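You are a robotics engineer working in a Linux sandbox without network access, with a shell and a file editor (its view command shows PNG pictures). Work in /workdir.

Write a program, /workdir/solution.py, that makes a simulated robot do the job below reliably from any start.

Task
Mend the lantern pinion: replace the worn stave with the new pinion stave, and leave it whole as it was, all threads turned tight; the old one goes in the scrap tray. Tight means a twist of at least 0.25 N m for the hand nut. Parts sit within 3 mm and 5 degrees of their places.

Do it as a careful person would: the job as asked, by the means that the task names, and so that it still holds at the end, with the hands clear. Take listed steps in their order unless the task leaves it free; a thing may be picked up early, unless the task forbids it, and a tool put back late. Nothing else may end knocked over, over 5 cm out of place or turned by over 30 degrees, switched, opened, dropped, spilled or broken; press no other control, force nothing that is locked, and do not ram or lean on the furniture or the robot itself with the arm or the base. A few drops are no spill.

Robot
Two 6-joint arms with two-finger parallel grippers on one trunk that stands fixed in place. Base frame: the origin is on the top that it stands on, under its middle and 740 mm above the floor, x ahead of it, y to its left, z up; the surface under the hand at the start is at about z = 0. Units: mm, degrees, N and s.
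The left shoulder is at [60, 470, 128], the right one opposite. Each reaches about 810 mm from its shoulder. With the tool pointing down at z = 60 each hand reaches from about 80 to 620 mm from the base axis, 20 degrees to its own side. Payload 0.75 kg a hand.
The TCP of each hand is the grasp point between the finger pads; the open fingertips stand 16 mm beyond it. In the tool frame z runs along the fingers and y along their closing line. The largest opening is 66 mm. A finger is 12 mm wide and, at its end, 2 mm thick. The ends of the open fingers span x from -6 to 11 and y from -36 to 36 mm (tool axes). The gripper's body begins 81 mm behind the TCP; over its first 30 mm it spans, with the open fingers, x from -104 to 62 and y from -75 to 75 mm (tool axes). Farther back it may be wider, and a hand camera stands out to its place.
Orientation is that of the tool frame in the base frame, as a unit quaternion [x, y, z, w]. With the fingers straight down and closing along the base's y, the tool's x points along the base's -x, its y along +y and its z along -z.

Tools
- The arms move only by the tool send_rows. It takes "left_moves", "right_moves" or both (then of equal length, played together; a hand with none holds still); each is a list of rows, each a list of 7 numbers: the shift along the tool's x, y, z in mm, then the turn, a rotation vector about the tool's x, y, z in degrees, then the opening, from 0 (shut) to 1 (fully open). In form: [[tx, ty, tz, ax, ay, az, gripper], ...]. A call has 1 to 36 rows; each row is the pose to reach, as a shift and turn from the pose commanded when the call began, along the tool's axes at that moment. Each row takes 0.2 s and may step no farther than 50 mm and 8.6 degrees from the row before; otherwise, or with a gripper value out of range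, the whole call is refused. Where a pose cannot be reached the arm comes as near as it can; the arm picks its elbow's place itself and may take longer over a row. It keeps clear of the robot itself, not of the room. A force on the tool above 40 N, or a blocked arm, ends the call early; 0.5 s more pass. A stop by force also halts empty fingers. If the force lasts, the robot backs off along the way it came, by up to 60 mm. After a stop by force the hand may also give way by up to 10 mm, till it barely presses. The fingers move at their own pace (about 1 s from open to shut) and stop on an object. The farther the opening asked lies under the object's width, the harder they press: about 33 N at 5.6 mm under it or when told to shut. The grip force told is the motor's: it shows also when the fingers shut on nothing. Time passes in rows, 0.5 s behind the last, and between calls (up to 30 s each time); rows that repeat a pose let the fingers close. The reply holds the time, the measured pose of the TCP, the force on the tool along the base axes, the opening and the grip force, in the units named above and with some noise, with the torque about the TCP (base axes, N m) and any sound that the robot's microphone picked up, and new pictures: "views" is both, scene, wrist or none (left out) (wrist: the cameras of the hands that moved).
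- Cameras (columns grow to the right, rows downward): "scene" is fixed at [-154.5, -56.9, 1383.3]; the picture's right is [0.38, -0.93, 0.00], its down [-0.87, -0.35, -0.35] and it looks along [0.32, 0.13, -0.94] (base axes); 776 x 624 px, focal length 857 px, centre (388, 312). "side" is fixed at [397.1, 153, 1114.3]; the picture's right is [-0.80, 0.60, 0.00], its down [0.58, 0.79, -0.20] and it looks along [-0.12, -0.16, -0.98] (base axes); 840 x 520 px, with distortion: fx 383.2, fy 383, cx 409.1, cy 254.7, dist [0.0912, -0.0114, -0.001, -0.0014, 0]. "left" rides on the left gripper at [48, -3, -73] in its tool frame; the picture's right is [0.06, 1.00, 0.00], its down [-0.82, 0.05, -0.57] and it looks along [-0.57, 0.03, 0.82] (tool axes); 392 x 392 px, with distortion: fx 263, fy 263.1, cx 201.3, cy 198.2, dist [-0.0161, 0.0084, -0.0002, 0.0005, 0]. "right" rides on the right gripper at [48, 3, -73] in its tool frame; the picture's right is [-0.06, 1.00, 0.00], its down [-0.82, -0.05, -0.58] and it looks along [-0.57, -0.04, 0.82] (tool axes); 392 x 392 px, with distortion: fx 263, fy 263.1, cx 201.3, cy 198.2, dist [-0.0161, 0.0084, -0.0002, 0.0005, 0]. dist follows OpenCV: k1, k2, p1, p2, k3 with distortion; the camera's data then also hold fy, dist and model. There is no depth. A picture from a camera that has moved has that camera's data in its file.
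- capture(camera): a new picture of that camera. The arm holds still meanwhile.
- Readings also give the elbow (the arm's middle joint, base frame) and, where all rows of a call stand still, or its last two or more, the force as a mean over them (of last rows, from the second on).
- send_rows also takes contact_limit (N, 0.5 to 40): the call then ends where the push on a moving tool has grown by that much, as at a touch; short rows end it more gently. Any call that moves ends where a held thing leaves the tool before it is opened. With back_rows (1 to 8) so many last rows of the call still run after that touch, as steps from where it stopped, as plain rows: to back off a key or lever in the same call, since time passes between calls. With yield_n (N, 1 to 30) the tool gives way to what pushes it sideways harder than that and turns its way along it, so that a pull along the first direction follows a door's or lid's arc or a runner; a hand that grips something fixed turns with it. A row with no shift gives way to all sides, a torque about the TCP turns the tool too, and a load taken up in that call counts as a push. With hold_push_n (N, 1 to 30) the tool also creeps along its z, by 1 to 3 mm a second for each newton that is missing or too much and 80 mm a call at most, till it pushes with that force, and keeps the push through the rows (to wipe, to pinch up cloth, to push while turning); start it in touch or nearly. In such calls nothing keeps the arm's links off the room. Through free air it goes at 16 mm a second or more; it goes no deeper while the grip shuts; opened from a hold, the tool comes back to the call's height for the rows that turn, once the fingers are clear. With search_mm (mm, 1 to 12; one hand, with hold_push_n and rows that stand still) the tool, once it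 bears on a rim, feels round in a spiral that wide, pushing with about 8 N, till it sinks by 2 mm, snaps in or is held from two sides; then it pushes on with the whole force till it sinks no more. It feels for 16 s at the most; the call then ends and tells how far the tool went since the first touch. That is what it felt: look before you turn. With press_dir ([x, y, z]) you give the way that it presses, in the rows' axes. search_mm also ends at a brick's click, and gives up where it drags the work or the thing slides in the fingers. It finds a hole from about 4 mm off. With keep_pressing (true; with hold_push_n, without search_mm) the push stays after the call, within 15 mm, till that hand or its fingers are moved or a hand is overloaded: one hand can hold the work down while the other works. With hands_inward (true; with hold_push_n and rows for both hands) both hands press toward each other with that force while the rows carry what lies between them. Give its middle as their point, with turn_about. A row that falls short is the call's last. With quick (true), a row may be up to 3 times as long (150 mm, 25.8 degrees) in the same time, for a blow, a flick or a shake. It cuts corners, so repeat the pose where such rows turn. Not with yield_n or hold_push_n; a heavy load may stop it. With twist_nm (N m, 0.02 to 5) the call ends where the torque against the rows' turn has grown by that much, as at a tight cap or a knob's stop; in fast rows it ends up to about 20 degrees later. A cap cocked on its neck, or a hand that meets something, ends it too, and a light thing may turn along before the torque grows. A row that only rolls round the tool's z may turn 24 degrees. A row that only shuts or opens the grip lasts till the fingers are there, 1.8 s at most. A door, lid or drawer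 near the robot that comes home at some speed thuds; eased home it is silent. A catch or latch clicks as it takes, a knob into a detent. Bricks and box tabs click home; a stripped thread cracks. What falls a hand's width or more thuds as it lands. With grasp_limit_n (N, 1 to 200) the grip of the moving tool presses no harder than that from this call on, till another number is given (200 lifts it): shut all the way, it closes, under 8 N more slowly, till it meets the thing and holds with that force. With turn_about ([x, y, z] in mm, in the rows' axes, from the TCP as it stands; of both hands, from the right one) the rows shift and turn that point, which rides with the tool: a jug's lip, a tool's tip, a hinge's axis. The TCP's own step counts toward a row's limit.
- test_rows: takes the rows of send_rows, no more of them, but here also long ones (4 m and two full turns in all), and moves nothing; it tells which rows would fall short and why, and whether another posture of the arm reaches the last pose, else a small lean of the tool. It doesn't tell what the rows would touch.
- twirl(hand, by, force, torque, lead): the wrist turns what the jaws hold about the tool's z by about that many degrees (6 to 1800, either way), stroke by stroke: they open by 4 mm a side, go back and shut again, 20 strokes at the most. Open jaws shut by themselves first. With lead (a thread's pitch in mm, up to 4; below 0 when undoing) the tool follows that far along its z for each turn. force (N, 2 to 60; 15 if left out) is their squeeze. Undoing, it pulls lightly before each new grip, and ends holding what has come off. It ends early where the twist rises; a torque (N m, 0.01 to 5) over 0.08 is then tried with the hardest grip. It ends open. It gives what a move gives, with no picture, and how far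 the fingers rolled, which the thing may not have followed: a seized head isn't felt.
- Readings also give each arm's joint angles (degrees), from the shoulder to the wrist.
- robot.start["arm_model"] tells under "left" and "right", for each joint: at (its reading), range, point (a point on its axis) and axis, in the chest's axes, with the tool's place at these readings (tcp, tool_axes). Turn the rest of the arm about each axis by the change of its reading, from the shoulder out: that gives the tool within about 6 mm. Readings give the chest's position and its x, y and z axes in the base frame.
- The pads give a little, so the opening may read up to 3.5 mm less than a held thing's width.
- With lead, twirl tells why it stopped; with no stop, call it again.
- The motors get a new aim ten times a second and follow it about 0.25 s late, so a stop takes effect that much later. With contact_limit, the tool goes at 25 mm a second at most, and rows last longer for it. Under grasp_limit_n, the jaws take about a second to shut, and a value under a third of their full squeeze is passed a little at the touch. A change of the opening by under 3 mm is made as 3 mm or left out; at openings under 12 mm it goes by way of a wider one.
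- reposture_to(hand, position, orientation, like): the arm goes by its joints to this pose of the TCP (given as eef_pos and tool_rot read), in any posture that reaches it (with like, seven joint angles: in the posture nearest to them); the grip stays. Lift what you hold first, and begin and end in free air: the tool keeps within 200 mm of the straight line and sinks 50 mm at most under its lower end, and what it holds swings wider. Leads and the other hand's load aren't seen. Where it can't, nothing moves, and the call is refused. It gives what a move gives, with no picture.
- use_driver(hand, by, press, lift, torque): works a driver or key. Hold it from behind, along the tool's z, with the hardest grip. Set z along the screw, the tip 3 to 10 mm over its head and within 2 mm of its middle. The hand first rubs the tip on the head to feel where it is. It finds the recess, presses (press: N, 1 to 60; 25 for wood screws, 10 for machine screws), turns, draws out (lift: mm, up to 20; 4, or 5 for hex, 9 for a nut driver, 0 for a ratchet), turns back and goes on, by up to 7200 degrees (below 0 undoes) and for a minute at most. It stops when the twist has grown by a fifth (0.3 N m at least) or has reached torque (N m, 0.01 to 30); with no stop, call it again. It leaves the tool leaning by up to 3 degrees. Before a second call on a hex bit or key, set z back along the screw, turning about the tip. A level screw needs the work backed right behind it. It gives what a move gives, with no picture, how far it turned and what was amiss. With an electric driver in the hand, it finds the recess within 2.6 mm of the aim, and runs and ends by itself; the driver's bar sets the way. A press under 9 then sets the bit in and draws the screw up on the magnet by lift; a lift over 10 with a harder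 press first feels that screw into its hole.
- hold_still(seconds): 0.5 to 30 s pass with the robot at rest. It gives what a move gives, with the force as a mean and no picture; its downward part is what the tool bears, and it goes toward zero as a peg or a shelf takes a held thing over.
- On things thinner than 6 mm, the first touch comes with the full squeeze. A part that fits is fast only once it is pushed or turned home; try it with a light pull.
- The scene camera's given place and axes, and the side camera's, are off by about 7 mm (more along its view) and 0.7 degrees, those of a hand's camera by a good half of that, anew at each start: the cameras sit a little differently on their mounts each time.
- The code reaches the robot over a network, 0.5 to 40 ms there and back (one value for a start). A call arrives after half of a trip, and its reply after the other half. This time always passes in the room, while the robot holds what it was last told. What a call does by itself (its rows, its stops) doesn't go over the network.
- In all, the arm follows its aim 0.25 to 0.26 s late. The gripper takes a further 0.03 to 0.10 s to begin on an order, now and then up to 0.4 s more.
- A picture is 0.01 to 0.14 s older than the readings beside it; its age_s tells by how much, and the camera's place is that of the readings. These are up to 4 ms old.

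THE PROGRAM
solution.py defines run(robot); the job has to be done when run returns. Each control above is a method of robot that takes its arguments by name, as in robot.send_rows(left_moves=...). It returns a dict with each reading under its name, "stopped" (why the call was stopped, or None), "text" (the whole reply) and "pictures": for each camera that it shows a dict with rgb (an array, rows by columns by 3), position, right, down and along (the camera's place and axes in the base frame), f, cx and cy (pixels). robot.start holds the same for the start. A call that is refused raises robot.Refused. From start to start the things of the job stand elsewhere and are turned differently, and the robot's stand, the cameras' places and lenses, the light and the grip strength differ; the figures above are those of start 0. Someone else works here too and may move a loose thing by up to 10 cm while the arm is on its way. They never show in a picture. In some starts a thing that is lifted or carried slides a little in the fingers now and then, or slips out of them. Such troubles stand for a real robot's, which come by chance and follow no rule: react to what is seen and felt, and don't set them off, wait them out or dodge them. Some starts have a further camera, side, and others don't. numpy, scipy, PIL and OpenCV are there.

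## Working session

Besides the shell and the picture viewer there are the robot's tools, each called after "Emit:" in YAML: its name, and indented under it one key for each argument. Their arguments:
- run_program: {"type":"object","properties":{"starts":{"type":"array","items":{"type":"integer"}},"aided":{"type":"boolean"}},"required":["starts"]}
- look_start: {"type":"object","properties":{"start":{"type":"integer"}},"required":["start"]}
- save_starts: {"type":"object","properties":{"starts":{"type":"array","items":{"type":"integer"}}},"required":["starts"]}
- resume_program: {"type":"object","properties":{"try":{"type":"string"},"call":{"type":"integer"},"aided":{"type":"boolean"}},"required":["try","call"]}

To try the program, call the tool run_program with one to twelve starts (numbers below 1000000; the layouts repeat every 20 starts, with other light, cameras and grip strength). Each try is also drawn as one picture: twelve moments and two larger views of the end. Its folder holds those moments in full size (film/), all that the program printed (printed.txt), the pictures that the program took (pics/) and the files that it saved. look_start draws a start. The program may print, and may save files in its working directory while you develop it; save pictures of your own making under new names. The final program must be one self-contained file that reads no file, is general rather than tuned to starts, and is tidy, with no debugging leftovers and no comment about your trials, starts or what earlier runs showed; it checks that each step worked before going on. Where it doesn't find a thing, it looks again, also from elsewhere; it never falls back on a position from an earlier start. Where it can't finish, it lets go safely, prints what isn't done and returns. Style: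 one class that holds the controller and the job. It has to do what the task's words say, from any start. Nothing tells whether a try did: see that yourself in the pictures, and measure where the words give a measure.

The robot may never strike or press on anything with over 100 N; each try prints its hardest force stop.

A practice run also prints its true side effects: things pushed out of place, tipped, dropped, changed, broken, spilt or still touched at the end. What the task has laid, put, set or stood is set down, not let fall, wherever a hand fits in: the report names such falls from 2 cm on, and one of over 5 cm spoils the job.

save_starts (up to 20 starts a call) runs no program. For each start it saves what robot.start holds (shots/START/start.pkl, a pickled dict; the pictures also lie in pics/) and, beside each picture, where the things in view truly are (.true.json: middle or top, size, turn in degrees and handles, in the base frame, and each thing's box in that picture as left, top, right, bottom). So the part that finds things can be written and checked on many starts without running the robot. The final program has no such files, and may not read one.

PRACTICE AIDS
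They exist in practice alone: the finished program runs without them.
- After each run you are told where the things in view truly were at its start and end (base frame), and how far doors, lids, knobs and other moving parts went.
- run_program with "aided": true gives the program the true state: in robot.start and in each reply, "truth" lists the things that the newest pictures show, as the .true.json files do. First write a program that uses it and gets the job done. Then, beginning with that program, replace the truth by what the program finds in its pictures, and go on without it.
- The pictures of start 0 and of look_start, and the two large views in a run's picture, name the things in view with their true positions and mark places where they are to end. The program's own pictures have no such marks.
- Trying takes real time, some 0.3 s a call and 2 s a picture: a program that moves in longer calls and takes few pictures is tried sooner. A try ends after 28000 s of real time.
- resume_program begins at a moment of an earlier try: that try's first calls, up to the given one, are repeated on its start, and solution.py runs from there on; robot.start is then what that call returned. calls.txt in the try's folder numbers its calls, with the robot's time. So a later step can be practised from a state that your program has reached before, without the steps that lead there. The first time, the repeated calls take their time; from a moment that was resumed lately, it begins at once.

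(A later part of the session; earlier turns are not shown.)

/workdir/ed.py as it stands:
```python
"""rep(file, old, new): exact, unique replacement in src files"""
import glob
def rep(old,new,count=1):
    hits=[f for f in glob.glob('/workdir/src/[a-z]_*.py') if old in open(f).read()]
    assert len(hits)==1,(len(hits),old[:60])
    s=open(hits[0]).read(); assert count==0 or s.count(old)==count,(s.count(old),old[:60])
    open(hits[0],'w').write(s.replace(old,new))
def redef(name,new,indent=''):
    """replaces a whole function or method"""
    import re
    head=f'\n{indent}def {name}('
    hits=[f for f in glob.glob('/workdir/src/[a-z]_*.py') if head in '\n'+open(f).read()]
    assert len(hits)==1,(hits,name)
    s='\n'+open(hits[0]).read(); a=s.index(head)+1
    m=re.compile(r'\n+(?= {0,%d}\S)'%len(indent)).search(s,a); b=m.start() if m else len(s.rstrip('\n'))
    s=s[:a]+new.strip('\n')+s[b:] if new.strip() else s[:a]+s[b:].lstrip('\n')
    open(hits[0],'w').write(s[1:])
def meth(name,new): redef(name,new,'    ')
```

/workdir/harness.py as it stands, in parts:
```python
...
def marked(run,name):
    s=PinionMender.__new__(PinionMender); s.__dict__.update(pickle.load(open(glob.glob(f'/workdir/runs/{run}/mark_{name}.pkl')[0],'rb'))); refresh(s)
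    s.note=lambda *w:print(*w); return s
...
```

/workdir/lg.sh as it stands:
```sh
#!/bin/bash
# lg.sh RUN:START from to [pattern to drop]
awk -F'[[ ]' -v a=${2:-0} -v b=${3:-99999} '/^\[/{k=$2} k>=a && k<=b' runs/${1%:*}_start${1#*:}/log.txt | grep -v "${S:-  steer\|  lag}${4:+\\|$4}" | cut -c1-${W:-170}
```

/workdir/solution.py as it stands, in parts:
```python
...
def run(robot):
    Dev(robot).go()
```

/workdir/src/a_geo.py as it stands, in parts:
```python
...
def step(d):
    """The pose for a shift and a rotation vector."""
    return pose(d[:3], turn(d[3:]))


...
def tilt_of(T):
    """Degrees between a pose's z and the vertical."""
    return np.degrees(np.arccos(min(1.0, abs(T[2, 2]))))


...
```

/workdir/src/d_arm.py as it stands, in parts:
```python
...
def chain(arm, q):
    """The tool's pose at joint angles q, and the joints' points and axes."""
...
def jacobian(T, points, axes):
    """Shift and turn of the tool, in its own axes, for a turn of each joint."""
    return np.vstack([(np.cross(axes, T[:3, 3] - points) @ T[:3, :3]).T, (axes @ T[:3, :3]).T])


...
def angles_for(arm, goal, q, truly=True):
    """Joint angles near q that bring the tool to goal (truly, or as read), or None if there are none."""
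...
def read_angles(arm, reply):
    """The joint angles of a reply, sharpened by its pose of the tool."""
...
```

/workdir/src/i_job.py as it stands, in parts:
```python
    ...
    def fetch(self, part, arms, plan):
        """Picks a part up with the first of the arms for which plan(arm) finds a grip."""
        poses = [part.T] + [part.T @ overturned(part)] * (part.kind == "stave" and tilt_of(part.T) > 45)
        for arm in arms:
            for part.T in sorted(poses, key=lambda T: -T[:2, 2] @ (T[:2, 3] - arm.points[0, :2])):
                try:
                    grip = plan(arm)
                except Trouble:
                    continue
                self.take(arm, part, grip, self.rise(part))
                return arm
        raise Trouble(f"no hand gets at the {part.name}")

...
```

```bash
cd /workdir && python3 - <<'E'
from ed import *
rep('''* (part.kind == "stave" and tilt_of(part.T) > 45)''','''* int(part.kind == "stave" and tilt_of(part.T) > 45)''')
E
grep -n "\] \* (" src/*.py; ./lg.sh 021:33 195 235; echo; ./lg.sh 021:39 175 215; ls runs/021_start33 runs/021_start33/film | head -50
```

```text
src/b_vis.py:109:    points = e[:, 0:3] + e[:, 6:7] * (unit(np.cross(d, e[:, 3:6])) * np.sqrt(1 - s * s) - s * unit(across))
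src/b_vis.py:392:    _, z0, z1, r, _ = max(thing.solids, key=lambda solid: solid[3] * (solid[2] - solid[1]))
src/d_arm.py:34:        R = turn(arm.axes[j] * (q[j] - arm.at[j]))
src/g_plan.py:88:                ways = [(along, -1)] + [(along + np.pi, 1)] * (part.kind != "stave")
src/i_job.py:199:        mouths = [part.mouth] + [TENON_TOP] * (part.kind == "disc")
[196 298s] look left 271 284 moved [-0.07 -0.01  0.02] strain 0.2
[196 298s] part hand nut 69 102 [-0.2 -0.1 -0.9] [-0.1 -0.  -0.1] [282.6  59.4 187.2]
      true [289.0, 61.0, 195.0] yaw 98.0 tilt 0
[218 315s] look left 202 219 moved [-0.22 -0.    0.13] strain 0.8
[218 315s] held hand nut (56, 74) (62, 76) False [ 0.3 -0.5  0. ] [-1.1 -0.9 -0.6] at [281.6  61.3 221. ] 1.3 157.2
      true [288.0, 63.0, 229.0] yaw 98.0 tilt 1
[218 315s] chosen left [445. 107.  32.] yaw -43 lean 15 cost room ease [-1.2 12.  32.3]
[218 315s] route left [445. 107.  64.] [ 0  5 22  1] [0. 0. 0.] [15. 14.] 32
[219 315s] SAID send_rows {'views': 'none'} heard: thud | stopped in row 5 (left hand): the held thing left the tool; the commanded pose is now the measured one
[219 322s] TROUBLE the hand nut has left the fingers
[219 322s] MARK t1 call 219
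[228 330s] chosen left [249. 181. 275.] yaw -55 lean 0 cost room ease [ 2.7 25.  30.1]
[228 330s] route left [249. 181. 275.] [0 1] [0.] [40. 40.] 1
[230 334s] look left 470 515 moved [-0.02 -0.17 -0.06] strain 0.7
[230 334s] spy hand nut True 29 106 credit [0.2] [  0.   -0.    1.  282.4  59.3 186.3]
[230 334s] spy hand nut False 41 110 credit [0.18] [  0.    0.    1.  227.8 132.8  46.8]
[230 334s] spy hand nut False 88 136 credit [0.47] [  0.2   0.   -1.  308.1 202.8  29.2]
[230 334s] spy hand nut False 40 71 credit [0.34] [  1.   -0.1   0.  202.2  76.3  64.4]
[230 334s] chosen left [264. 243. 120.] yaw -47 lean 15 cost room ease [ 1.  25.  33.8]
[230 334s] route left [264. 243. 120.] [0 1] [0.] [40. 40.] 1
[232 344s] look left 239 261 moved [-0.09 -0.    0.12] strain 0.5
[232 344s] spy hand nut False 102 110 credit [0.91 0.9 ] [ -0.    0.    1.  307.7 203.   12.3]
[232 344s] spy hand nut False 91 137 credit [0.66 0.61] [  0.   -0.   -1.  308.  203.   33.8]
[232 344s] spy hand nut False 61 111 credit [0.36 0.25] [ -0.5   0.9   0.1 309.1 196.4  27.7]
[232 344s] found hand nut False [  0.    0.    1.  307.6 203.2  12.3]
      true [314.0, 205.0, 21.0] yaw -124.0 tilt 0
[232 344s] MARK 4 call 232
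[232 344s] chosen left [283.  59. 187.] yaw -68 lean 14 cost room ease [ 0.3  8.  48.6]
[232 344s] route left [283.  59. 232.] [ 0 24  1] [0. 0.] [40. 28.] 11
[234 350s] look left 318 327 moved [-0.08 -0.2   0.1 ] strain 0.8
[234 350s] part washer 64 75 [-0.4 -0.5  0.2] [ 0.  0. -0.] [282.1  59.  168.2]
      true [289.0, 61.0, 172.0] yaw -90.0 tilt 0

[176 262s] chosen left [284.   5. 208.] yaw -85 lean 14 cost room ease [ 1.  8. 32.]
[176 262s] route left [284.   5. 253.] [0 1] [0.] [15. 33.] 1
[178 271s] look left 278 288 moved [-0.02  0.05 -0.02] strain 0.5
[178 271s] part hand nut 78 101 [-0.2 -0.7  0.5] [ 0.1 -0.   0.2] [283.9   6.1 187.5]
      true [290.0, 11.0, 195.0] yaw 155.0 tilt 0
[184 276s] look left 275 289 moved [-0.2   0.19  0.01] strain 0.8
[184 276s] part hand nut 67 100 [ 0.1 -0.5 -0.6] [-0.1  0.2 -0.3] [283.7   5.8 186.9]
      true [290.0, 11.0, 195.0] yaw 155.0 tilt 0
[200 288s] SAID send_rows {'views': 'none'} stopped in row 1 (left hand): the held thing left the tool; the commanded pose is now the measured one
[200 288s] TROUBLE the hand nut has left the fingers
[200 288s] MARK t1 call 200
[209 296s] chosen left [201. 172. 362.] yaw -64 lean 30 cost room ease [ 2.  25.  42.9]
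[209 296s] route left [201. 172. 362.] [0 1] [0.] [40. 40.] 1
[211 300s] look left 476 545 moved [-0.52  0.33  0.07] strain 1.4
[211 300s] spy hand nut True 96 106 credit [0.83] [ -0.    0.    1.  284.1   4.6 185.6]
[211 300s] spy hand nut False 60 106 credit [0.48] [  0.   -0.    1.  275.8  21.  176.5]
[211 300s] spy hand nut False 69 129 credit [0.38] [  0.   -0.   -1.  224.4 -47.9  66.2]
[211 300s] spy hand nut False 69 98 credit [0.46] [  1.    0.1   0.  201.9   7.7  28.1]
[211 300s] chosen left [230.  31. 293.] yaw -24 lean 15 cost room ease [ 3.  25.  26.2]
[211 300s] route left [230.  31. 293.] [0 1] [0.] [40. 40.] 1
[213 307s] look left 325 382 moved [-0.47 -0.12  0.1 ] strain 1.5
[213 307s] spy hand nut True 91 106 credit [0.83 0.76] [ -0.   -0.    1.  284.4   5.6 186.2]
[213 307s] spy hand nut False 43 100 credit [0.3  0.46] [ -0.1   0.    1.  276.2   9.1 178.8]
[213 307s] spy hand nut False 52 134 credit [0.29 0.23] [  0.1  -0.   -1.  263.8  11.  195.7]
[213 307s] spy hand nut False 62 131 credit [0.33 0.28] [  1.    0.2  -0.1 258.9  10.  191.7]
[213 307s] found hand nut True [  0.    0.    1.  284.1   5.4 186.5]
      true [290.0, 10.0, 195.0] yaw 156.0 tilt 0
[213 307s] route left [284.   5. 234.] [0 1] [0.] [40. 21.] 1
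[215 312s] look left 331 351 moved [0.11 0.05 0.03] strain 0.6
[215 312s] part hand nut 76 106 [0.1 0.1 0.5] [ 0.   0.1 -7.1] [284.1   5.6 187. ]
      true [290.0, 10.0, 195.0] yaw 156.0 tilt 0
runs/021_start33:
calls.txt
film
film.png
log.txt
mark_2.pkl
mark_3.pkl
mark_4.pkl
mark_5.pkl
mark_6.pkl
mark_7.pkl
mark_t1.pkl
ov
pics
printed.txt
raw.pkl
solution.py
truth.txt

runs/021_start33/film:
00_0s.png
01_30s.png
02_61s.png
03_84s.png
04_113s.png
05_141s.png
06_168s.png
07_208s.png
08_257s.png
09_325s.png
10_408s.png
11_501s.png
```

View /workdir/start0/pics/000_scene.png

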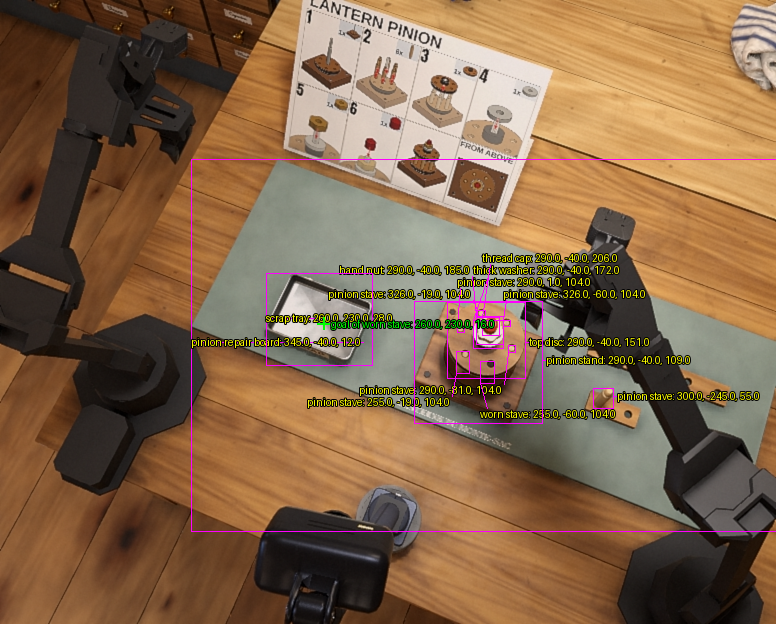

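```bash
cd /workdir && cat > raw.py <<'E'
import sys,pickle,numpy as np
np.set_printoptions(precision=1,suppress=True,linewidth=220)
def load(run):
    r,s=run.split(':'); out=[]
    with open(f'/workdir/runs/{r}_start{s}/raw.pkl','rb') as f:
        while True:
            try: out.append(pickle.load(f))
            except EOFError: return out
if __name__=='__main__':
    a,b=int(sys.argv[2]),int(sys.argv[3])
    for c,n,args,r,cmd in load(sys.argv[1]):
        if a<=c<=b and n=='send_rows':
            h='left' if 'left_moves' in args else 'right'; m=args[h+'_moves']
            print(c,f"{r['t']:.1f}",h[0],len(m),np.array(m[-1]),'pos',np.array(r[h+'_eef_pos']),'F',np.array(r[h+'_contact_force']),'M',np.round(r[h+'_moment'],2).tolist(),'w',r[h+'_grip_width'],r[h+'_grip_force'],(r['stopped'] or '')[:40])
E
python3 raw.py 021:39 184 201; python3 raw.py 021:33 196 220; cat runs/021_start39/printed.txt
```

```text
184 275.6 l 1 [0.  0.  0.  0.  0.  0.  0.8] pos [293.7  15.5 225.1] F [ 12.9 -23.6   9.3] M [0.34, 0.14, 0.02] w 55.9 0.0 
185 276.7 l 1 [ 1.  -0.4  3.9  0.   0.   0.   0.8] pos [293.5  16.5 221.3] F [ 13.8 -22.8   8.9] M [0.34, 0.14, 0.0] w 55.9 0.0 
186 277.4 l 1 [ 0.4 -0.3  4.   0.   0.   0.   0.8] pos [293.9  15.7 217.7] F [ 14.  -21.5   9.1] M [0.3, 0.21, -0.04] w 55.9 0.0 
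187 278.1 l 1 [ 1.  -0.6  3.9  0.   0.   0.   0.8] pos [293.5  15.7 213. ] F [ 13.3 -23.3   7.9] M [0.32, 0.17, -0.02] w 55.9 0.0 
188 278.9 l 1 [ 0.8 -0.3  3.3  0.   0.   0.   0.8] pos [293.6  15.2 209.7] F [ 13.4 -22.6   8.3] M [0.35, 0.21, 0.01] w 55.9 0.0 
189 279.6 l 1 [ 0.8 -0.3  1.8  0.   0.   0.   0.8] pos [292.6  16.  207.6] F [ 13.4 -22.7   8. ] M [0.33, 0.18, 0.01] w 55.9 0.1 
190 280.3 l 1 [-0.   0.3  1.   0.   0.   0.   0.8] pos [292.5  16.1 207.6] F [  9.1 -16.4   4.5] M [0.29, 0.16, 0.02] w 55.9 0.1 
191 281.1 l 1 [-0.1  0.4  1.   0.   0.   0.   0.8] pos [292.6  15.8 207.8] F [ 11.  -18.5   6.6] M [0.34, 0.17, 0.0] w 55.9 0.0 
192 281.8 l 1 [0.2 0.3 1.  0.  0.  0.  0.8] pos [292.3  16.  205.7] F [ 11.3 -20.4   8.5] M [0.34, 0.12, -0.06] w 55.9 0.0 
193 283.1 l 2 [0. 0. 0. 0. 0. 0. 0.] pos [293.2  16.2 204.7] F [  9.9 -18.4   3.8] M [0.36, 0.05, -0.01] w 34.0 33.2 
194 283.8 l 1 [-0.7 -0.  -2.9  0.   0.   0.   0. ] pos [293.3  16.3 204.9] F [ -0.6   1.2 -11.4] M [-0.35, -0.3, 0.1] w 34.0 32.8 
195 284.6 l 1 [-0.7 -0.  -2.9  0.   0.   0.   0. ] pos [292.9  16.7 207.3] F [ -1.1   0.6 -12.7] M [-0.38, -0.29, 0.01] w 34.0 33.1 
196 285.3 l 1 [-0.7 -0.  -2.9  0.   0.   0.   0. ] pos [292.9  16.8 209.8] F [ -1.2   1.8 -12.8] M [-0.34, -0.24, 0.05] w 34.0 33.3 
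197 286.0 l 1 [-0.7 -0.  -2.9  0.   0.   0.   0. ] pos [293.1  16.9 213.7] F [ -1.8   3.5 -12.1] M [-0.32, -0.28, 0.04] w 34.0 33.5 
198 286.8 l 1 [-0.7 -0.  -2.9  0.   0.   0.   0. ] pos [292.8  16.7 218.1] F [ -2.3   4.4 -12.7] M [-0.37, -0.22, 0.02] w 34.0 32.5 
199 287.5 l 1 [-0.7 -0.  -2.9  0.   0.   0.   0. ] pos [292.3  17.7 223.3] F [-2.9  6.3 -9.6] M [-0.3, -0.2, 0.02] w 34.8 0.0 
200 288.5 l 1 [-1.2  0.2 -2.8  0.   0.   0.   0. ] pos [292.2  17.9 226. ] F [ 4.  -7.   5.7] M [0.25, 0.01, 0.0] w 0.0 24.8 stopped in row 1 (left hand): the held t
201 289.6 l 3 [0. 0. 0. 0. 0. 0. 0.] pos [292.2  17.9 225.9] F [ 3.2 -6.8  4.1] M [0.26, -0.03, 0.02] w 0.0 24.2 
196 297.7 l 1 [0.  0.  0.  0.  0.  0.  0.8] pos [284.7  53.1 232.2] F [ 10.9 -18.8   7.5] M [0.35, 0.13, 0.0] w 55.8 0.1 
197 298.8 l 1 [ 1.  -0.3  3.9  0.   0.   0.   0.8] pos [284.4  53.3 228.8] F [ 11.9 -19.    7. ] M [0.37, 0.14, -0.01] w 55.8 0.1 
198 299.5 l 1 [1.  0.  3.9 0.  0.  0.  0.8] pos [284.7  53.  225.7] F [ 10.8 -17.2   7. ] M [0.35, 0.13, 0.0] w 55.8 0.1 
199 300.3 l 1 [ 1.  -0.3  3.9  0.   0.   0.   0.8] pos [284.6  53.1 220.6] F [ 11.9 -18.8   6.4] M [0.36, 0.11, -0.03] w 55.8 0.0 
200 301.0 l 1 [1.  0.  3.9 0.  0.  0.  0.8] pos [284.4  52.9 218.4] F [ 11.1 -16.6   6.6] M [0.35, 0.13, -0.02] w 55.8 0.1 
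201 301.8 l 1 [1.  0.  3.  0.  0.  0.  0.8] pos [284.3  53.  214.8] F [ 10.7 -17.7   5.7] M [0.34, 0.13, 0.03] w 55.8 0.1 
202 302.5 l 1 [0.4 0.  1.5 0.  0.  0.  0.8] pos [284.3  53.  213.1] F [ 10.7 -17.    7. ] M [0.33, 0.11, 0.03] w 55.8 0.0 
203 303.2 l 1 [0.2 0.  1.  0.  0.  0.  0.8] pos [284.2  53.  213.1] F [  8.3 -13.3   4. ] M [0.33, 0.12, -0.01] w 55.8 0.1 
204 304.0 l 1 [0.2 0.  1.  0.  0.  0.  0.8] pos [284.4  52.7 213.2] F [  9.7 -15.7   6.6] M [0.35, 0.17, -0.02] w 55.8 0.0 
205 304.7 l 1 [0.6 0.1 0.9 0.  0.  0.  0.8] pos [284.   53.2 209.9] F [ 10.4 -17.8   6.4] M [0.36, 0.09, -0.04] w 55.8 0.1 
206 306.1 l 2 [0. 0. 0. 0. 0. 0. 0.] pos [284.2  53.6 209.8] F [  5.4 -12.3   1.3] M [0.0, -0.12, 0.02] w 33.9 30.0 
207 306.9 l 1 [-0.7 -0.  -2.9  0.   0.   0.   0. ] pos [284.3  53.9 210.2] F [  1.2   0.  -10. ] M [-0.45, -0.22, 0.04] w 33.9 29.6 
208 307.6 l 1 [-0.7 -0.  -2.9  0.   0.   0.   0. ] pos [284.3  53.8 211.9] F [-1.8  1.8 -7.4] M [-0.34, -0.14, 0.03] w 33.9 29.6 
209 308.4 l 1 [-0.7 -0.  -2.9  0.   0.   0.   0. ] pos [284.   54.6 213.2] F [  1.2   1.4 -13.1] M [-0.42, -0.11, 0.0] w 33.9 29.4 
210 309.1 l 1 [-0.9 -0.  -2.9  0.   0.   0.   0. ] pos [283.9  54.6 216.2] F [ -0.7   1.4 -12.3] M [-0.43, -0.18, -0.02] w 33.9 29.4 
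211 309.9 l 1 [-0.9  0.  -2.9  0.   0.   0.   0. ] pos [283.8  54.5 219.9] F [ -0.3   1.8 -12.3] M [-0.43, -0.18, 0.04] w 33.9 30.0 
212 310.6 l 1 [-0.9  0.  -2.9  0.   0.   0.   0. ] pos [283.8  54.5 223. ] F [ -0.9   2.5 -12. ] M [-0.43, -0.15, 0.0] w 33.9 30.0 
213 311.3 l 1 [-0.8  0.  -2.9  0.   0.   0.   0. ] pos [283.6  54.5 226.7] F [ -0.8   3.4 -12.6] M [-0.39, -0.19, 0.03] w 33.9 28.9 
214 312.1 l 1 [-0.9  0.  -2.9  0.   0.   0.   0. ] pos [283.6  54.6 228.8] F [  0.8   0.7 -13.4] M [-0.47, -0.18, 0.0] w 33.9 30.0 
215 312.8 l 1 [-0.9  0.  -2.9  0.   0.   0.   0. ] pos [282.9  55.6 232.3] F [ -2.    4.4 -10.4] M [-0.36, -0.12, -0.02] w 33.9 29.3 
216 313.6 l 1 [-1.8  0.4 -2.7  0.   0.   0.   0. ] pos [282.6  55.6 236.2] F [ -2.3   5.  -10.8] M [-0.36, -0.1, -0.02] w 33.9 29.4 
217 314.3 l 1 [-1.8  0.6 -2.7  0.   0.   0.   0. ] pos [283.3  55.3 243.2] F [ -4.2   8.1 -11.7] M [-0.35, -0.11, -0.01] w 33.9 29.9 
218 315.1 l 1 [0. 0. 0. 0. 0. 0. 0.] pos [283.3  55.2 243.7] F [ -3.8   7.2 -10.4] M [-0.35, -0.13, 0.0] w 33.9 30.3 
219 322.4 l 26 [ 79.6 169.7 170.  -11.   -0.3 -37.9   0. ] pos [306.7 111.1 269.7] F [-0.3  0.3  0. ] M [-0.01, -0.11, 0.06] w 0.0 23.8 stopped in row 5 (left hand): the held t
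220 323.5 l 3 [0. 0. 0. 0. 0. 0. 0.] pos [306.7 111.1 269.7] F [-0.5 -0.6 -0.4] M [0.01, -0.12, -0.02] w 0.0 23.3 
Trouble: the hand nut has left the fingers.
  at call 200
Traceback (most recent call last):
  File "/workdir/harness.py", line 59, in go
    try: self.mend(first)
         ~~~~~~~~~^^^^^^^
  File "/tmp/built_32228714.py", line 1881, in mend
    self.attempt(*steps[0][1:])
    ~~~~~~~~~~~~^^^^^^^^^^^^^^^
  File "/tmp/built_32228714.py", line 1846, in attempt
    return action(*arguments)
  File "/tmp/built_32228714.py", line 1789, in scrap
    self.fetch(worn, [arm], lambda arm: self.plan_grip(arm, worn, worn.T, (45, 50, 40, 55, 35, 30), HOVER))
    ~~~~~~~~~~^^^^^^^^^^^^^^^^^^^^^^^^^^^^^^^^^^^^^^^^^^^^^^^^^^^^^^^^^^^^^^^^^^^^^^^^^^^^^^^^^^^^^^^^^^^^^
  File "/tmp/built_32228714.py", line 1718, in fetch
    poses = [part.T] + [part.T @ overturned(part)] * (part.kind == "stave" and tilt_of(part.T) > 45)
                       ~~~~~~~~~~~~~~~~~~~~~~~~~~~~^~~~~~~~~~~~~~~~~~~~~~~~~~~~~~~~~~~~~~~~~~~~~~~~~
TypeError: can't multiply sequence by non-int of type 'numpy.bool'
```

```bash
cd /workdir && python3 raw.py 021:29 40 50 | cut -c1-190; echo; grep -n "TROUBLE" runs/021_start29/log.txt runs/021_start28/log.txt runs/021_start30/log.txt; for s in 21 25 28 30 33 34 39; do echo $s; python3 - <<E
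from raw import *
L=[x for x in load('021:$s') if x[1]=='send_rows']
for i,(c,n,args,r,cmd) in enumerate(L):
    h='left' if 'left_moves' in args else 'right'
    if args[h+'_moves'][-1][6]==0: break
for c,n,args,r,cmd in L[i-1:i+9]:
    h='left' if 'left_moves' in args else 'right'; m=args[h+'_moves']
    print(c,h[0],np.array(m[-1][:3]),'pos',np.array(r[h+'_eef_pos']),'F',np.array(r[h+'_contact_force']),'w',r[h+'_grip_width'],r[h+'_grip_force'],(r['stopped'] or '')[:40],'heard' in r['text'] and r['text'].split('heard')[1][:20])
E
done
```

```text
40 75.9 r 1 [ 0.3 -0.6  2.3  0.   0.   0.   0.7] pos [291.6 -41.7 217.1] F [ 9.3 17.1  6.9] M [-0.36, 0.27, 0.0] w 43.9 0.0 
41 76.7 r 1 [ 0.4 -0.6  1.4  0.   0.   0.   0.7] pos [291.8 -41.7 215.3] F [ 7.8 17.   6.3] M [-0.38, 0.25, -0.04] w 43.9 0.1 
42 78.0 r 2 [0. 0. 0. 0. 0. 0. 0.] pos [292.4 -42.1 215.3] F [ 6.9 14.9  2.8] M [-0.35, 0.21, -0.05] w 20.5 33.1 
43 78.7 r 1 [-0.7 -0.  -2.9  0.   0.   0.   0. ] pos [292.3 -42.1 215.3] F [ -3.   -4.4 -17. ] M [0.42, -0.28, -0.02] w 20.5 32.9 
44 79.4 r 1 [-0.7 -0.  -2.9  0.   0.   0.   0. ] pos [291.8 -43.4 215.6] F [ -8.6 -15.2 -27.1] M [0.47, -0.32, -0.05] w 20.5 32.8 
45 80.1 r 1 [-1.3 -0.  -2.8  0.   0.   0.   0. ] pos [291.4 -43.9 215.5] F [ -9.9 -17.9 -28.9] M [0.47, -0.25, -0.03] w 20.5 32.9 
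46 81.3 r 3 [ 4.3 -2.7 18.7  0.4  2.2  0.3  0. ] pos [291.5 -44.  215.5] F [ -8.3 -14.6  -2.8] M [0.41, -0.09, 0.03] w 20.5 33.4 
47 82.4 r 2 [0.  0.  0.  0.  0.  0.  0.7] pos [291.9 -44.3 216.1] F [ -7.8 -13.2  -7.6] M [0.39, -0.13, -0.03] w 44.2 0.1 
48 83.1 r 1 [-1.1 -0.  -4.9  0.   0.   0.   0.7] pos [291.6 -44.7 220.2] F [ -7.3 -13.5  -8.8] M [0.42, -0.1, 0.0] w 44.2 0.1 
49 83.8 r 1 [-1.1 -0.  -4.9  0.   0.   0.   0.7] pos [292.  -44.6 227.9] F [ -9.  -15.8 -10. ] M [0.41, -0.14, -0.02] w 44.2 0.1 
50 84.6 r 1 [-1.1 -0.  -4.9  0.   0.   0.   0.7] pos [292.2 -43.9 231.6] F [ -9.8 -16.6  -8.7] M [0.4, -0.11, -0.06] w 44.2 0.1 

runs/021_start29/log.txt:90:[52 86s] TROUBLE the thread cap doesn't come up
runs/021_start29/log.txt:127:[79 108s] TROUBLE the thread cap doesn't come up
runs/021_start29/log.txt:163:[105 130s] TROUBLE the thread cap doesn't come up
runs/021_start29/log.txt:203:[135 155s] TROUBLE the thread cap doesn't come up
runs/021_start29/log.txt:238:[160 176s] TROUBLE the thread cap doesn't come up
runs/021_start29/log.txt:275:[187 198s] TROUBLE the thread cap doesn't come up
runs/021_start28/log.txt:94:[49 85s] TROUBLE the thread cap doesn't come up
runs/021_start28/log.txt:177:[87 117s] TROUBLE the thread cap doesn't come up
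runs/021_start30/log.txt:90:[52 90s] TROUBLE the thread cap doesn't come up
21
38 r [ 0.1 -0.3  1. ] pos [289.8 -33.5 215.3] F [ 7.6 16.2  5. ] w 43.9 0.1  False
39 r [0. 0. 0.] pos [289.9 -33.2 214.9] F [ 9.2 19.3  6.4] w 20.3 32.9  False
40 r [-0.7  0.  -2.9] pos [289.8 -33.2 214.9] F [ 2.3  5.8 -7.6] w 20.3 33.1  False
41 r [-0.7  0.  -2.9] pos [289.7 -33.2 214.9] F [  1.8   4.8 -14.4] w 20.3 33.1  False
42 r [-0.7  0.  -2.9] pos [288.7 -34.9 215. ] F [ -6.8 -12.9 -27.7] w 20.3 32.8  False
43 r [-1.7 -0.2 -2.7] pos [289.  -34.8 224.9] F [ -2.9  -3.6 -10.3] w 20.3 32.8  : pop
44 r [-1.5 -0.1 -2.7] pos [289.1 -35.  228. ] F [-2.7 -4.  -8.4] w 20.3 32.9  False
45 r [-1.6 -0.1 -2.7] pos [289.3 -34.5 235.7] F [-5.  -8.1 -9.1] w 20.3 33.2  False
46 r [-1.2 -0.  -2.8] pos [289.5 -34.1 241.1] F [ -4.9 -10.5 -10. ] w 20.3 33.2  False
47 r [0. 0. 0.] pos [289.6 -34.  241.4] F [-5.5 -9.7 -9.8] w 20.3 33.2  False
25
39 r [-0.3  0.6  0.1] pos [292.4 -42.  218.2] F [ 6.3 10.9  2.3] w 43.9 0.0  False
40 r [0. 0. 0.] pos [292.2 -41.6 218.3] F [ 8.7 15.   6.9] w 20.2 32.7  False
41 r [-0.7  0.  -2.9] pos [292.3 -41.6 218.3] F [ 1.7  1.7 -9.5] w 20.2 32.4  False
42 r [-0.7  0.  -2.9] pos [291.7 -42.2 221.3] F [-2.9 -2.8 -8. ] w 20.2 32.5  : pop
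43 r [-0.7  0.  -2.9] pos [291.4 -42.4 225.5] F [-2.6 -2.7 -8.7] w 20.2 32.2  False
44 r [-0.9 -0.1 -2.9] pos [291.4 -42.4 229.1] F [-1.9 -3.9 -7.3] w 20.2 33.2  False
45 r [-0.9 -0.1 -2.9] pos [291.2 -42.8 236.1] F [-4.1 -7.4 -7.8] w 20.2 32.7  False
46 r [-1.1 -0.2 -2.8] pos [291.5 -42.4 240.8] F [-4.9 -9.3 -8.2] w 20.2 33.2  False
47 r [0. 0. 0.] pos [291.5 -42.3 241.1] F [-1.  -1.3 -4.1] w 20.2 33.0  False
48 r [194.3  16.4 142.9] pos [ 226.4 -180.9   66.3] F [1.1 1.1 6.6] w 20.2 33.0  False
28
37 r [ 0.3 -0.   1.3] pos [292.  -38.6 216. ] F [10.7 20.1  7.7] w 43.9 0.1  False
38 r [0. 0. 0.] pos [292.1 -38.7 216.1] F [ 8.2 12.8  2.1] w 20.3 29.7  False
39 r [-0.7  0.  -2.9] pos [292.  -38.7 216.2] F [ -0.1  -0.7 -14.1] w 20.3 29.5  False
40 r [-0.7  0.  -2.9] pos [291.5 -39.7 216.1] F [ -6.6 -12.9 -24.5] w 20.3 29.1  False
41 r [-1.1 -0.1 -2.8] pos [290.5 -41.2 216.5] F [-11.  -19.8 -30.3] w 20.3 29.2  False
42 r [-2.2 -0.4 -2.6] pos [290.6 -41.2 216.5] F [3.5 6.  5.9] w 20.3 29.4 stopped in row 1 (right hand): the force False
43 r [0. 0. 0.] pos [290.6 -41.3 216.5] F [4.3 6.2 5.8] w 20.3 28.9  False
44 r [0. 0. 0.] pos [290.6 -40.7 216.5] F [3.8 7.2 6.2] w 44.5 0.2  False
45 r [-1.1  0.  -4.9] pos [290.  -41.7 218.1] F [ -5.9 -10.3  -8.7] w 44.5 0.1  False
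46 r [-1.4 -0.  -4.8] pos [290.2 -41.7 224.2] F [ -5.9 -11.4  -9.6] w 44.5 0.1  False
30
38 r [0.5 0.4 1.4] pos [289.6 -83.  217. ] F [ 9.3 14.   4.8] w 43.9 0.0  False
39 r [0. 0. 0.] pos [289.3 -83.  217. ] F [ 7.5 11.9  2.2] w 20.3 33.6  False
40 r [-0.7  0.  -2.9] pos [289.2 -83.  217.1] F [  1.3   1.8 -13.6] w 20.3 33.1  False
41 r [-0.7  0.  -2.9] pos [289.  -83.5 217.2] F [ -2.5  -5.1 -20.7] w 20.3 32.9  False
42 r [-0.7  0.  -2.9] pos [287.7 -85.7 217. ] F [ -7.5 -14.5 -27.4] w 20.3 33.3  False
43 r [-2.3 -0.4 -2.6] pos [287.8 -85.7 217. ] F [ -9.8 -16.6 -29.8] w 20.3 33.3  False
44 r [ 8.2 -0.3 18.4] pos [287.9 -85.7 216.9] F [-0.1  1.7  0.6] w 20.3 33.2  False
45 r [0. 0. 0.] pos [288.2 -86.  216.9] F [1.3 0.6 0.1] w 44.2 0.1  False
46 r [-1.   0.  -4.9] pos [287.5 -87.  218.5] F [-3.6 -7.7 -6.3] w 44.2 0.0  False
47 r [-1.3 -0.  -4.8] pos [287.2 -87.1 222.8] F [-4.6 -8.6 -6.8] w 44.2 0.0  False
33
43 l [1.1 0.2 2.1] pos [284.9  51.6 221.5] F [  9.1 -17.6   6.8] w 44.1 0.1  False
44 l [0. 0. 0.] pos [285.1  51.8 221.5] F [  6.7 -13.4   3.7] w 20.3 29.6  False
45 l [-0.7 -0.  -2.9] pos [285.1  51.9 221.5] F [ 4.4 -8.9 -5.8] w 20.3 30.0  False
46 l [-0.7 -0.  -2.9] pos [285.   52.1 221.5] F [ -1.3   1.2 -17.7] w 20.3 29.6  False
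47 l [-0.7 -0.  -2.9] pos [283.8  53.8 225.4] F [-1.9  2.4 -9.5] w 20.3 30.2  : pop
48 l [-1.9  0.2 -2.6] pos [284.1  53.5 230.1] F [-2.7  5.6 -9.8] w 20.3 29.8  False
49 l [-1.6  0.1 -2.7] pos [284.3  53.4 234.8] F [-3.7  6.1 -9. ] w 20.3 30.2  False
50 l [-1.4  0.  -2.7] pos [284.5  53.  239.9] F [-4.3  8.  -9.2] w 20.3 30.7  False
51 l [-1.   0.  -2.8] pos [284.5  52.8 243.7] F [-5.   9.5 -9.6] w 20.3 30.2  False
52 l [0. 0. 0.] pos [284.5  52.7 244. ] F [-4.6  8.6 -9.2] w 20.3 29.8  False
34
37 r [0.4 0.3 0.9] pos [289.6 -87.4 218.6] F [ 9.9 13.7  5.9] w 44.0 0.0  False
38 r [0. 0. 0.] pos [289.7 -87.6 218.6] F [ 8.2 13.5  2.1] w 20.2 32.9  False
39 r [-0.7  0.  -2.9] pos [289.7 -87.6 218.6] F [ 5.5  6.9 -7.8] w 20.2 32.8  False
40 r [-0.7  0.  -2.9] pos [289.3 -87.9 218.8] F [ -0.2  -1.8 -18.3] w 20.2 32.7  False
41 r [-0.7  0.  -2.9] pos [288.6 -88.8 224.3] F [-1.1 -0.9 -8.6] w 20.2 32.9  : pop
42 r [-1.3 -0.2 -2.8] pos [288.4 -89.1 228.1] F [-1.2 -2.4 -7.5] w 20.2 32.7  False
43 r [-1.5 -0.2 -2.7] pos [289.  -88.3 233.4] F [-3.4 -3.7 -7.3] w 20.2 33.3  False
44 r [-0.8 -0.  -2.9] pos [288.8 -88.3 237.3] F [-3.5 -5.1 -8. ] w 20.2 33.1  False
45 r [-0.9 -0.1 -2.9] pos [288.6 -88.5 238.3] F [-2.2 -3.6 -7.3] w 20.2 33.2  False
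46 r [-1.1 -0.2 -2.8] pos [288.6 -88.3 242.5] F [-3.8 -5.9 -8.5] w 20.2 33.2  False
39
42 l [-0.8  0.2  0.2] pos [293.5  15.8 214.7] F [-3.2  7.1 -9.4] w 44.0 0.0  False
43 l [0. 0. 0.] pos [293.8  15.5 215.9] F [-5.6  9.1 -6.9] w 20.4 33.6  False
44 l [-0.7  0.  -2.9] pos [293.8  15.5 216. ] F [ -9.   16.8 -15.9] w 20.4 32.8  False
45 l [-0.7  0.  -2.9] pos [293.7  15.6 216.1] F [-10.   19.3 -20.6] w 20.4 33.4  False
46 l [-0.7  0.  -2.9] pos [293.9  15.1 222.2] F [-3.5  7.1 -9.8] w 20.4 32.9  : pop
47 l [-0.7  0.  -2.9] pos [294.   14.9 226.8] F [-3.1  7.7 -9.4] w 20.4 33.1  False
48 l [-0.7  0.  -2.9] pos [294.   14.8 233.6] F [ -6.6  10.4 -10.6] w 20.4 33.1  False
49 l [-0.6  0.  -2.9] pos [293.9  15.4 237.5] F [ -6.5  12.4 -10.4] w 20.4 32.6  False
50 l [-0.7  0.  -2.9] pos [293.6  15.3 241.6] F [ -7.7  12.2 -10.6] w 20.4 33.1  False
51 l [0. 0. 0.] pos [293.7  15.3 241.9] F [-6.6 11.7 -9.8] w 20.4 32.9  False
```

```bash
cd /workdir && cat > stiff.py <<'E'
from harness import *
from raw import load
for run in ['021:29','021:28','021:33','021:39','021:21']:
    r,s=run.split(':'); j=marked(f'{r}_start{s}','t1' if s=='29' else '2')
    L=[x for x in load(run) if x[1]=='send_rows']
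    for arm in j.arms:
        D=[];Tq=[]
        for c,n,args,rep,cmd in L:
            h=arm.hand
            if h+'_moves' not in args or rep['stopped']: continue
            q=read_angles(arm,rep); 
            # the command after the call
            m=np.array(args[h+'_moves'][-1]); C=cmd[h]@step(np.r_[m[:3],np.radians(m[3:6])])
            qc=angles_for(arm,C,q,truly=False)
            if qc is None: continue
            T,p,a=chain(arm,q); J=jacobian(T,p,a); R=T[:3,:3]
            w=np.r_[np.array(rep[h+'_contact_force'])@R/1000,np.array(rep[h+'_moment'])@R]
            D.append(np.degrees(qc-q)); Tq.append(-J.T@w)
        D=np.array(D);Tq=np.array(Tq)
        if len(D)<30: continue
        out=[]
        for k in range(6):
            A=np.c_[D[:,k],np.ones(len(D))]; x=np.linalg.lstsq(A,Tq[:,k],rcond=None)[0]; out.append((round(x[0],3),round(x[1],2),round(np.std(Tq[:,k]-A@x),2)))
        print(run,h,len(D),[tuple(map(float,o)) for o in out])
E
python3 stiff.py
```

```text
021:29 right 176 [(0.347, -0.04, 0.34), (0.184, -0.97, 3.48), (6.548, 1.45, 3.7), (0.143, -0.02, 0.15), (-2.259, 1.01, 2.91), (0.044, 0.0, 0.03)]
021:28 right 416 [(1.156, 0.05, 0.36), (1.765, 0.32, 2.7), (7.331, -0.6, 2.64), (-0.011, 0.0, 0.15), (-1.524, 0.03, 2.32), (0.05, -0.01, 0.04)]
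021:33 left 353 [(0.713, -0.02, 0.34), (1.034, -0.39, 2.58), (6.31, -1.4, 2.42), (0.087, 0.03, 0.15), (-3.144, -0.12, 2.07), (0.05, -0.0, 0.03)]
021:39 left 413 [(0.87, 0.05, 0.39), (0.557, -0.23, 3.01), (4.992, -1.32, 3.53), (0.074, 0.02, 0.16), (-2.951, -0.19, 2.95), (0.057, -0.0, 0.04)]
021:21 right 345 [(0.845, -0.04, 0.37), (1.463, -0.03, 2.74), (5.368, -0.44, 2.96), (0.074, -0.0, 0.16), (-0.962, 0.15, 2.31), (0.004, -0.0, 0.04)]
```

```bash
cd /workdir && python3 raw.py 021:28 72 82 | cut -c1-190;  python3 raw.py 021:28 100 125 | cut -c1-190; python3 raw.py 021:30 68 82 | cut -c1-190; grep -h "stand moved" runs/021_start29/log.txt; cat runs/021_start29/printed.txt
```

```text
72 104.0 r 1 [ 1.2 -0.   1.4  0.   0.   0.   0.7] pos [290.5 -40.6 217. ] F [ 7.5 15.6  7.4] M [-0.39, 0.1, -0.03] w 44.5 0.0 
73 104.7 r 1 [ 0.6 -0.1  0.9  0.   0.   0.   0.7] pos [290.8 -40.9 215.7] F [ 7.1 15.8  7.1] M [-0.38, 0.1, -0.04] w 44.5 0.0 
74 106.1 r 2 [0. 0. 0. 0. 0. 0. 0.] pos [290.7 -41.1 215. ] F [ 7.5 14.7  6.3] M [-0.35, 0.06, -0.02] w 20.3 28.9 
75 106.8 r 1 [-0.7  0.  -2.9  0.   0.   0.   0. ] pos [290.6 -41.1 215. ] F [ 0.9  2.2 -9. ] M [0.33, -0.33, -0.01] w 20.3 29.1 
76 107.5 r 1 [-0.7  0.  -2.9  0.   0.   0.   0. ] pos [290.3 -41.9 215.1] F [ -4.7 -10.6 -21. ] M [0.48, -0.29, 0.04] w 20.3 28.5 
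77 108.3 r 1 [-0.8  0.  -2.9  0.   0.   0.   0. ] pos [289.5 -43.5 215.2] F [ -9.1 -17.2 -26.4] M [0.4, -0.31, 0.02] w 20.3 29.6 
78 109.0 r 1 [-2.  -0.2 -2.6 -0.2 -0.4  0.   0. ] pos [289.5 -43.5 215.2] F [-10.4 -18.2 -28. ] M [0.28, -0.44, -0.02] w 20.3 28.8 
79 110.2 r 1 [-2.1 -0.2 -2.6 -0.1 -0.4  0.   0. ] pos [289.8 -43.5 218.1] F [5.3 7.2 6.6] M [-0.33, 0.23, 0.01] w 20.3 28.5 stopped in row 1 (right hand): the force
80 111.3 r 3 [0. 0. 0. 0. 0. 0. 0.] pos [289.8 -43.7 217.7] F [4.1 6.9 7.9] M [-0.32, 0.27, 0.04] w 20.3 29.1 
81 112.8 r 2 [0.  0.  0.  0.  0.  0.  0.7] pos [289.6 -43.6 217.6] F [-2.5 -3.7 -2. ] M [0.27, 0.01, 0.02] w 44.5 0.0 
82 113.6 r 1 [-1.1  0.  -4.9  0.   0.   0.   0.7] pos [288.7 -44.5 219.9] F [ -6.5 -13.9  -8.6] M [0.37, -0.12, 0.06] w 44.5 0.1 
100 128.8 r 2 [0. 0. 0. 0. 0. 0. 0.] pos [289.3 -43.9 217.4] F [ 7.7 11.7  1.8] M [0.07, -0.05, 0.01] w 20.3 28.6 
101 129.6 r 1 [-0.7  0.  -2.9  0.   0.   0.   0. ] pos [289.3 -43.8 217.7] F [ 0.2 -0.5 -8.9] M [0.31, -0.27, -0.01] w 20.3 29.1 
102 130.3 r 1 [-0.7  0.  -2.9  0.   0.   0.   0. ] pos [288.6 -44.2 221.7] F [ -0.5  -1.8 -10. ] M [0.4, -0.13, 0.03] w 20.3 29.3 
103 131.1 r 1 [-0.7  0.  -2.9  0.   0.   0.   0. ] pos [288.8 -44.2 224.8] F [ -0.7  -2.1 -10.2] M [0.38, -0.18, 0.03] w 20.3 29.5 
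104 131.8 r 1 [-0.7  0.  -2.9  0.   0.   0.   0. ] pos [288.4 -44.9 228.3] F [-1.6 -2.7 -8.3] M [0.3, -0.21, -0.01] w 20.3 29.2 
105 132.6 r 1 [-1.1 -0.1 -2.8  0.   0.   0.   0. ] pos [288.4 -44.7 233. ] F [-1.8 -4.6 -9.4] M [0.35, -0.16, 0.01] w 20.3 28.6 
106 133.3 r 1 [-0.9 -0.1 -2.9  0.   0.   0.   0. ] pos [288.4 -44.3 237.6] F [-2.5 -7.1 -8.8] M [0.29, -0.15, 0.04] w 20.3 29.7 
107 134.1 r 1 [-0.8 -0.  -2.9  0.   0.   0.   0. ] pos [288.3 -44.8 241.1] F [-3.  -7.5 -8.6] M [0.3, -0.14, 0.05] w 20.3 28.9 
108 134.8 r 1 [0. 0. 0. 0. 0. 0. 0.] pos [288.2 -44.8 241.6] F [-2.8 -6.6 -8.8] M [0.29, -0.15, 0.0] w 20.3 29.0 
109 143.5 r 23 [192.4  21.7 152.1   0.3   1.9   3.4   0. ] pos [ 216.8 -176.4   62. ] F [1.6 1.7 7.4] M [-0.3, 0.19, -0.04] w 20.3 28.7 
110 144.2 r 1 [0. 0. 0. 0. 0. 0. 0.] pos [ 216.8 -176.6   61.8] F [0.5 1.7 6.4] M [-0.32, 0.19, -0.03] w 20.3 28.8 
111 145.3 r 1 [ 1.4 -1.3  3.8  0.   0.   0.   0. ] pos [ 217.  -176.9   58.3] F [-0.1  1.9  7.8] M [-0.31, 0.2, -0.08] w 20.3 28.8 
112 146.1 r 1 [ 1.  -0.   3.9  0.   0.   0.   0. ] pos [ 217.  -176.9   54.5] F [0.  1.6 7.5] M [-0.33, 0.19, -0.07] w 20.3 28.4 
113 146.9 r 1 [ 1.  -0.   3.9  0.   0.   0.   0. ] pos [ 216.7 -177.4   50.5] F [-0.4  1.5  5.3] M [-0.26, 0.18, -0.04] w 20.3 29.5 
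114 147.7 r 1 [ 1.  -0.   3.9  0.   0.   0.   0. ] pos [ 217.9 -177.7   45.9] F [0.4 1.8 7.2] M [-0.38, 0.16, -0.02] w 20.3 28.8 
115 148.4 r 1 [ 1.  -0.   3.9  0.   0.   0.   0. ] pos [ 218.  -178.    42.5] F [0.2 1.7 7.1] M [-0.37, 0.14, -0.01] w 20.3 29.0 
116 149.2 r 1 [ 0.9 -0.   3.9  0.   0.   0.   0. ] pos [ 218.5 -177.3   38.5] F [0.7 1.2 6.8] M [-0.36, 0.14, -0.06] w 20.3 28.7 
117 149.9 r 1 [ 0.6 -0.   2.5  0.   0.   0.   0. ] pos [ 218.3 -177.2   36.6] F [0.4 1.6 7.4] M [-0.35, 0.16, -0.04] w 20.3 29.2 
118 150.7 r 1 [ 0.4 -0.   1.6  0.   0.   0.   0. ] pos [ 218.4 -177.6   34. ] F [0.3 1.9 6.9] M [-0.32, 0.18, -0.05] w 20.3 29.4 
119 151.4 r 1 [ 0.4 -0.   1.5  0.   0.   0.   0. ] pos [ 218.1 -177.6   33. ] F [ 0.3  2.2 12. ] M [-0.42, 0.29, 0.0] w 20.3 28.9 
120 152.2 r 1 [ 0.4 -0.   1.5  0.   0.   0.   0. ] pos [ 218.7 -177.    32.9] F [-0.2  1.1 13. ] M [-0.43, 0.29, -0.03] w 20.3 29.3 
121 152.9 r 1 [0.8 0.9 1.3 0.  0.  0.  0. ] pos [ 218.9 -176.6   32.8] F [ 1.1 -0.7 15.9] M [-0.37, 0.36, -0.06] w 20.3 28.6 
122 153.6 r 1 [ 1.4  1.2  3.8  0.2  0.3 -0.   0. ] pos [ 219.5 -175.2   32.3] F [ 2.  -0.7 19.8] M [-0.31, 0.34, -0.07] w 20.3 29.3 
123 154.8 r 3 [ -9.9  -1.5 -10.6   0.   -2.1   0.3   0. ] pos [ 219.3 -175.3   32.3] F [-2.  -4.9 -1.5] M [0.38, -0.3, -0.02] w 20.3 28.4 
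124 156.1 r 2 [0.  0.  0.  0.  0.  0.  0.7] pos [ 219.4 -175.4   32.4] F [-0.7 -1.9 -0.4] M [-0.06, 0.12, -0.03] w 44.5 0.1 
125 156.9 r 1 [-1.3 -0.  -4.8  0.   0.   0.   0.7] pos [ 218.5 -177.2   31.9] F [-0.2 -3.  -7.2] M [0.35, -0.13, 0.0] w 44.5 0.0 
68 103.2 r 1 [ 0.8 -0.1  1.9  0.   0.   0.   0.7] pos [287.  -85.3 218.5] F [ 7.7 14.1  6. ] M [-0.39, 0.17, -0.03] w 44.2 0.0 
69 104.0 r 1 [ 0.5 -0.1  0.9  0.   0.   0.   0.7] pos [287.1 -85.6 216.5] F [ 8.2 14.1  5.9] M [-0.33, 0.25, 0.02] w 44.2 0.1 
70 105.3 r 2 [0. 0. 0. 0. 0. 0. 0.] pos [287.4 -85.9 216.5] F [ 6.7 11.1  0.3] M [-0.31, 0.14, -0.01] w 20.3 32.9 
71 106.0 r 1 [-0.7 -0.  -2.9  0.   0.   0.   0. ] pos [287.3 -85.9 216.5] F [  1.4   2.6 -12.6] M [0.42, -0.29, 0.0] w 20.3 32.8 
72 106.7 r 1 [-0.7 -0.  -2.9  0.   0.   0.   0. ] pos [286.9 -86.3 216.6] F [ -2.7  -3.6 -18.1] M [0.57, -0.4, -0.01] w 20.3 32.6 
73 107.4 r 1 [-0.7 -0.  -2.9  0.   0.   0.   0. ] pos [285.8 -88.3 216.8] F [ -4.   -6.7 -23.2] M [0.53, -0.39, -0.01] w 20.3 33.4 
74 108.1 r 1 [-2.2 -0.4 -2.6 -0.1 -0.3  0.   0. ] pos [285.3 -89.  216.5] F [ -8.3 -12.3 -27.7] M [0.31, -0.54, -0.04] w 20.3 32.6 
75 108.9 r 1 [-2.8 -0.6 -2.5 -0.2 -0.5  0.   0. ] pos [286.  -88.3 222. ] F [-5.1 -8.1 -9.7] M [0.07, -0.2, -0.02] w 20.3 33.4 
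76 109.6 r 1 [-2.1 -0.2 -2.6  0.2 -0.6 -0.   0. ] pos [286.  -88.  223.6] F [ -8.6 -12.1 -14.2] M [0.14, -0.29, -0.03] w 20.3 33.3 
77 110.3 r 1 [-1.9 -0.3 -2.7  0.2 -0.5 -0.   0. ] pos [286.2 -87.8 224.4] F [-4.  -7.  -9.6] M [-0.56, 0.21, -0.03] w 20.3 33.2 
78 111.0 r 1 [-1.7 -0.2 -2.7  0.2 -0.5 -0.   0. ] pos [289.2 -82.8 234.6] F [ 2.4  2.3 -3.8] M [-0.36, 0.18, -0.01] w 20.3 32.4 
79 111.7 r 1 [ 1.2  0.4 -3.4  0.3  0.7 -0.1  0. ] pos [288.7 -84.1 238.7] F [-0.1 -1.3 -7.3] M [0.35, -0.14, 0.04] w 20.3 32.9 
80 112.4 r 1 [0. 0. 0. 0. 0. 0. 0.] pos [288.6 -84.  240.1] F [-0.8 -1.8 -8.8] M [0.37, -0.16, 0.02] w 20.3 32.7 
81 123.6 r 24 [ 177.4 -224.   157.    10.9    3.1   41.     0. ] pos [ 455.  -285.5   65.8] F [1.4 1.8 7.2] M [-0.26, 0.33, 0.05] w 20.3 33.1 
82 124.3 r 1 [0. 0. 0. 0. 0. 0. 0.] pos [ 454.9 -285.6   65.5] F [1.9 1.2 5.8] M [-0.26, 0.33, 0.04] w 20.3 33.2 
[54 88s] stand moved [-1.24 -2.24  0.06]
[81 111s] stand moved [-1.5  -2.75  0.02]
[107 132s] stand moved [-2.49 -4.05  0.2 ]
[137 157s] stand moved [-1.42 -2.96  0.07]
[162 178s] stand moved [-1.65 -2.58 -0.07]
Trouble: the thread cap doesn't come up.
  at call 52
Trouble: the thread cap doesn't come up.
  at call 79
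Trouble: the thread cap doesn't come up.
  at call 105
Trouble: the thread cap doesn't come up.
  at call 135
Trouble: the thread cap doesn't come up.
  at call 160
Trouble: the thread cap doesn't come up.
  at call 187
Stopped, as the thread cap doesn't come up. Not done: taking off the thread cap; taking off the hand nut; taking off the washer; taking off the top disc; finding the worn stave; scrapping the worn stave; putting in the new stave; putting in the top disc; putting in the washer; putting in the hand nut; tightening the hand nut; putting on the thread cap.
```

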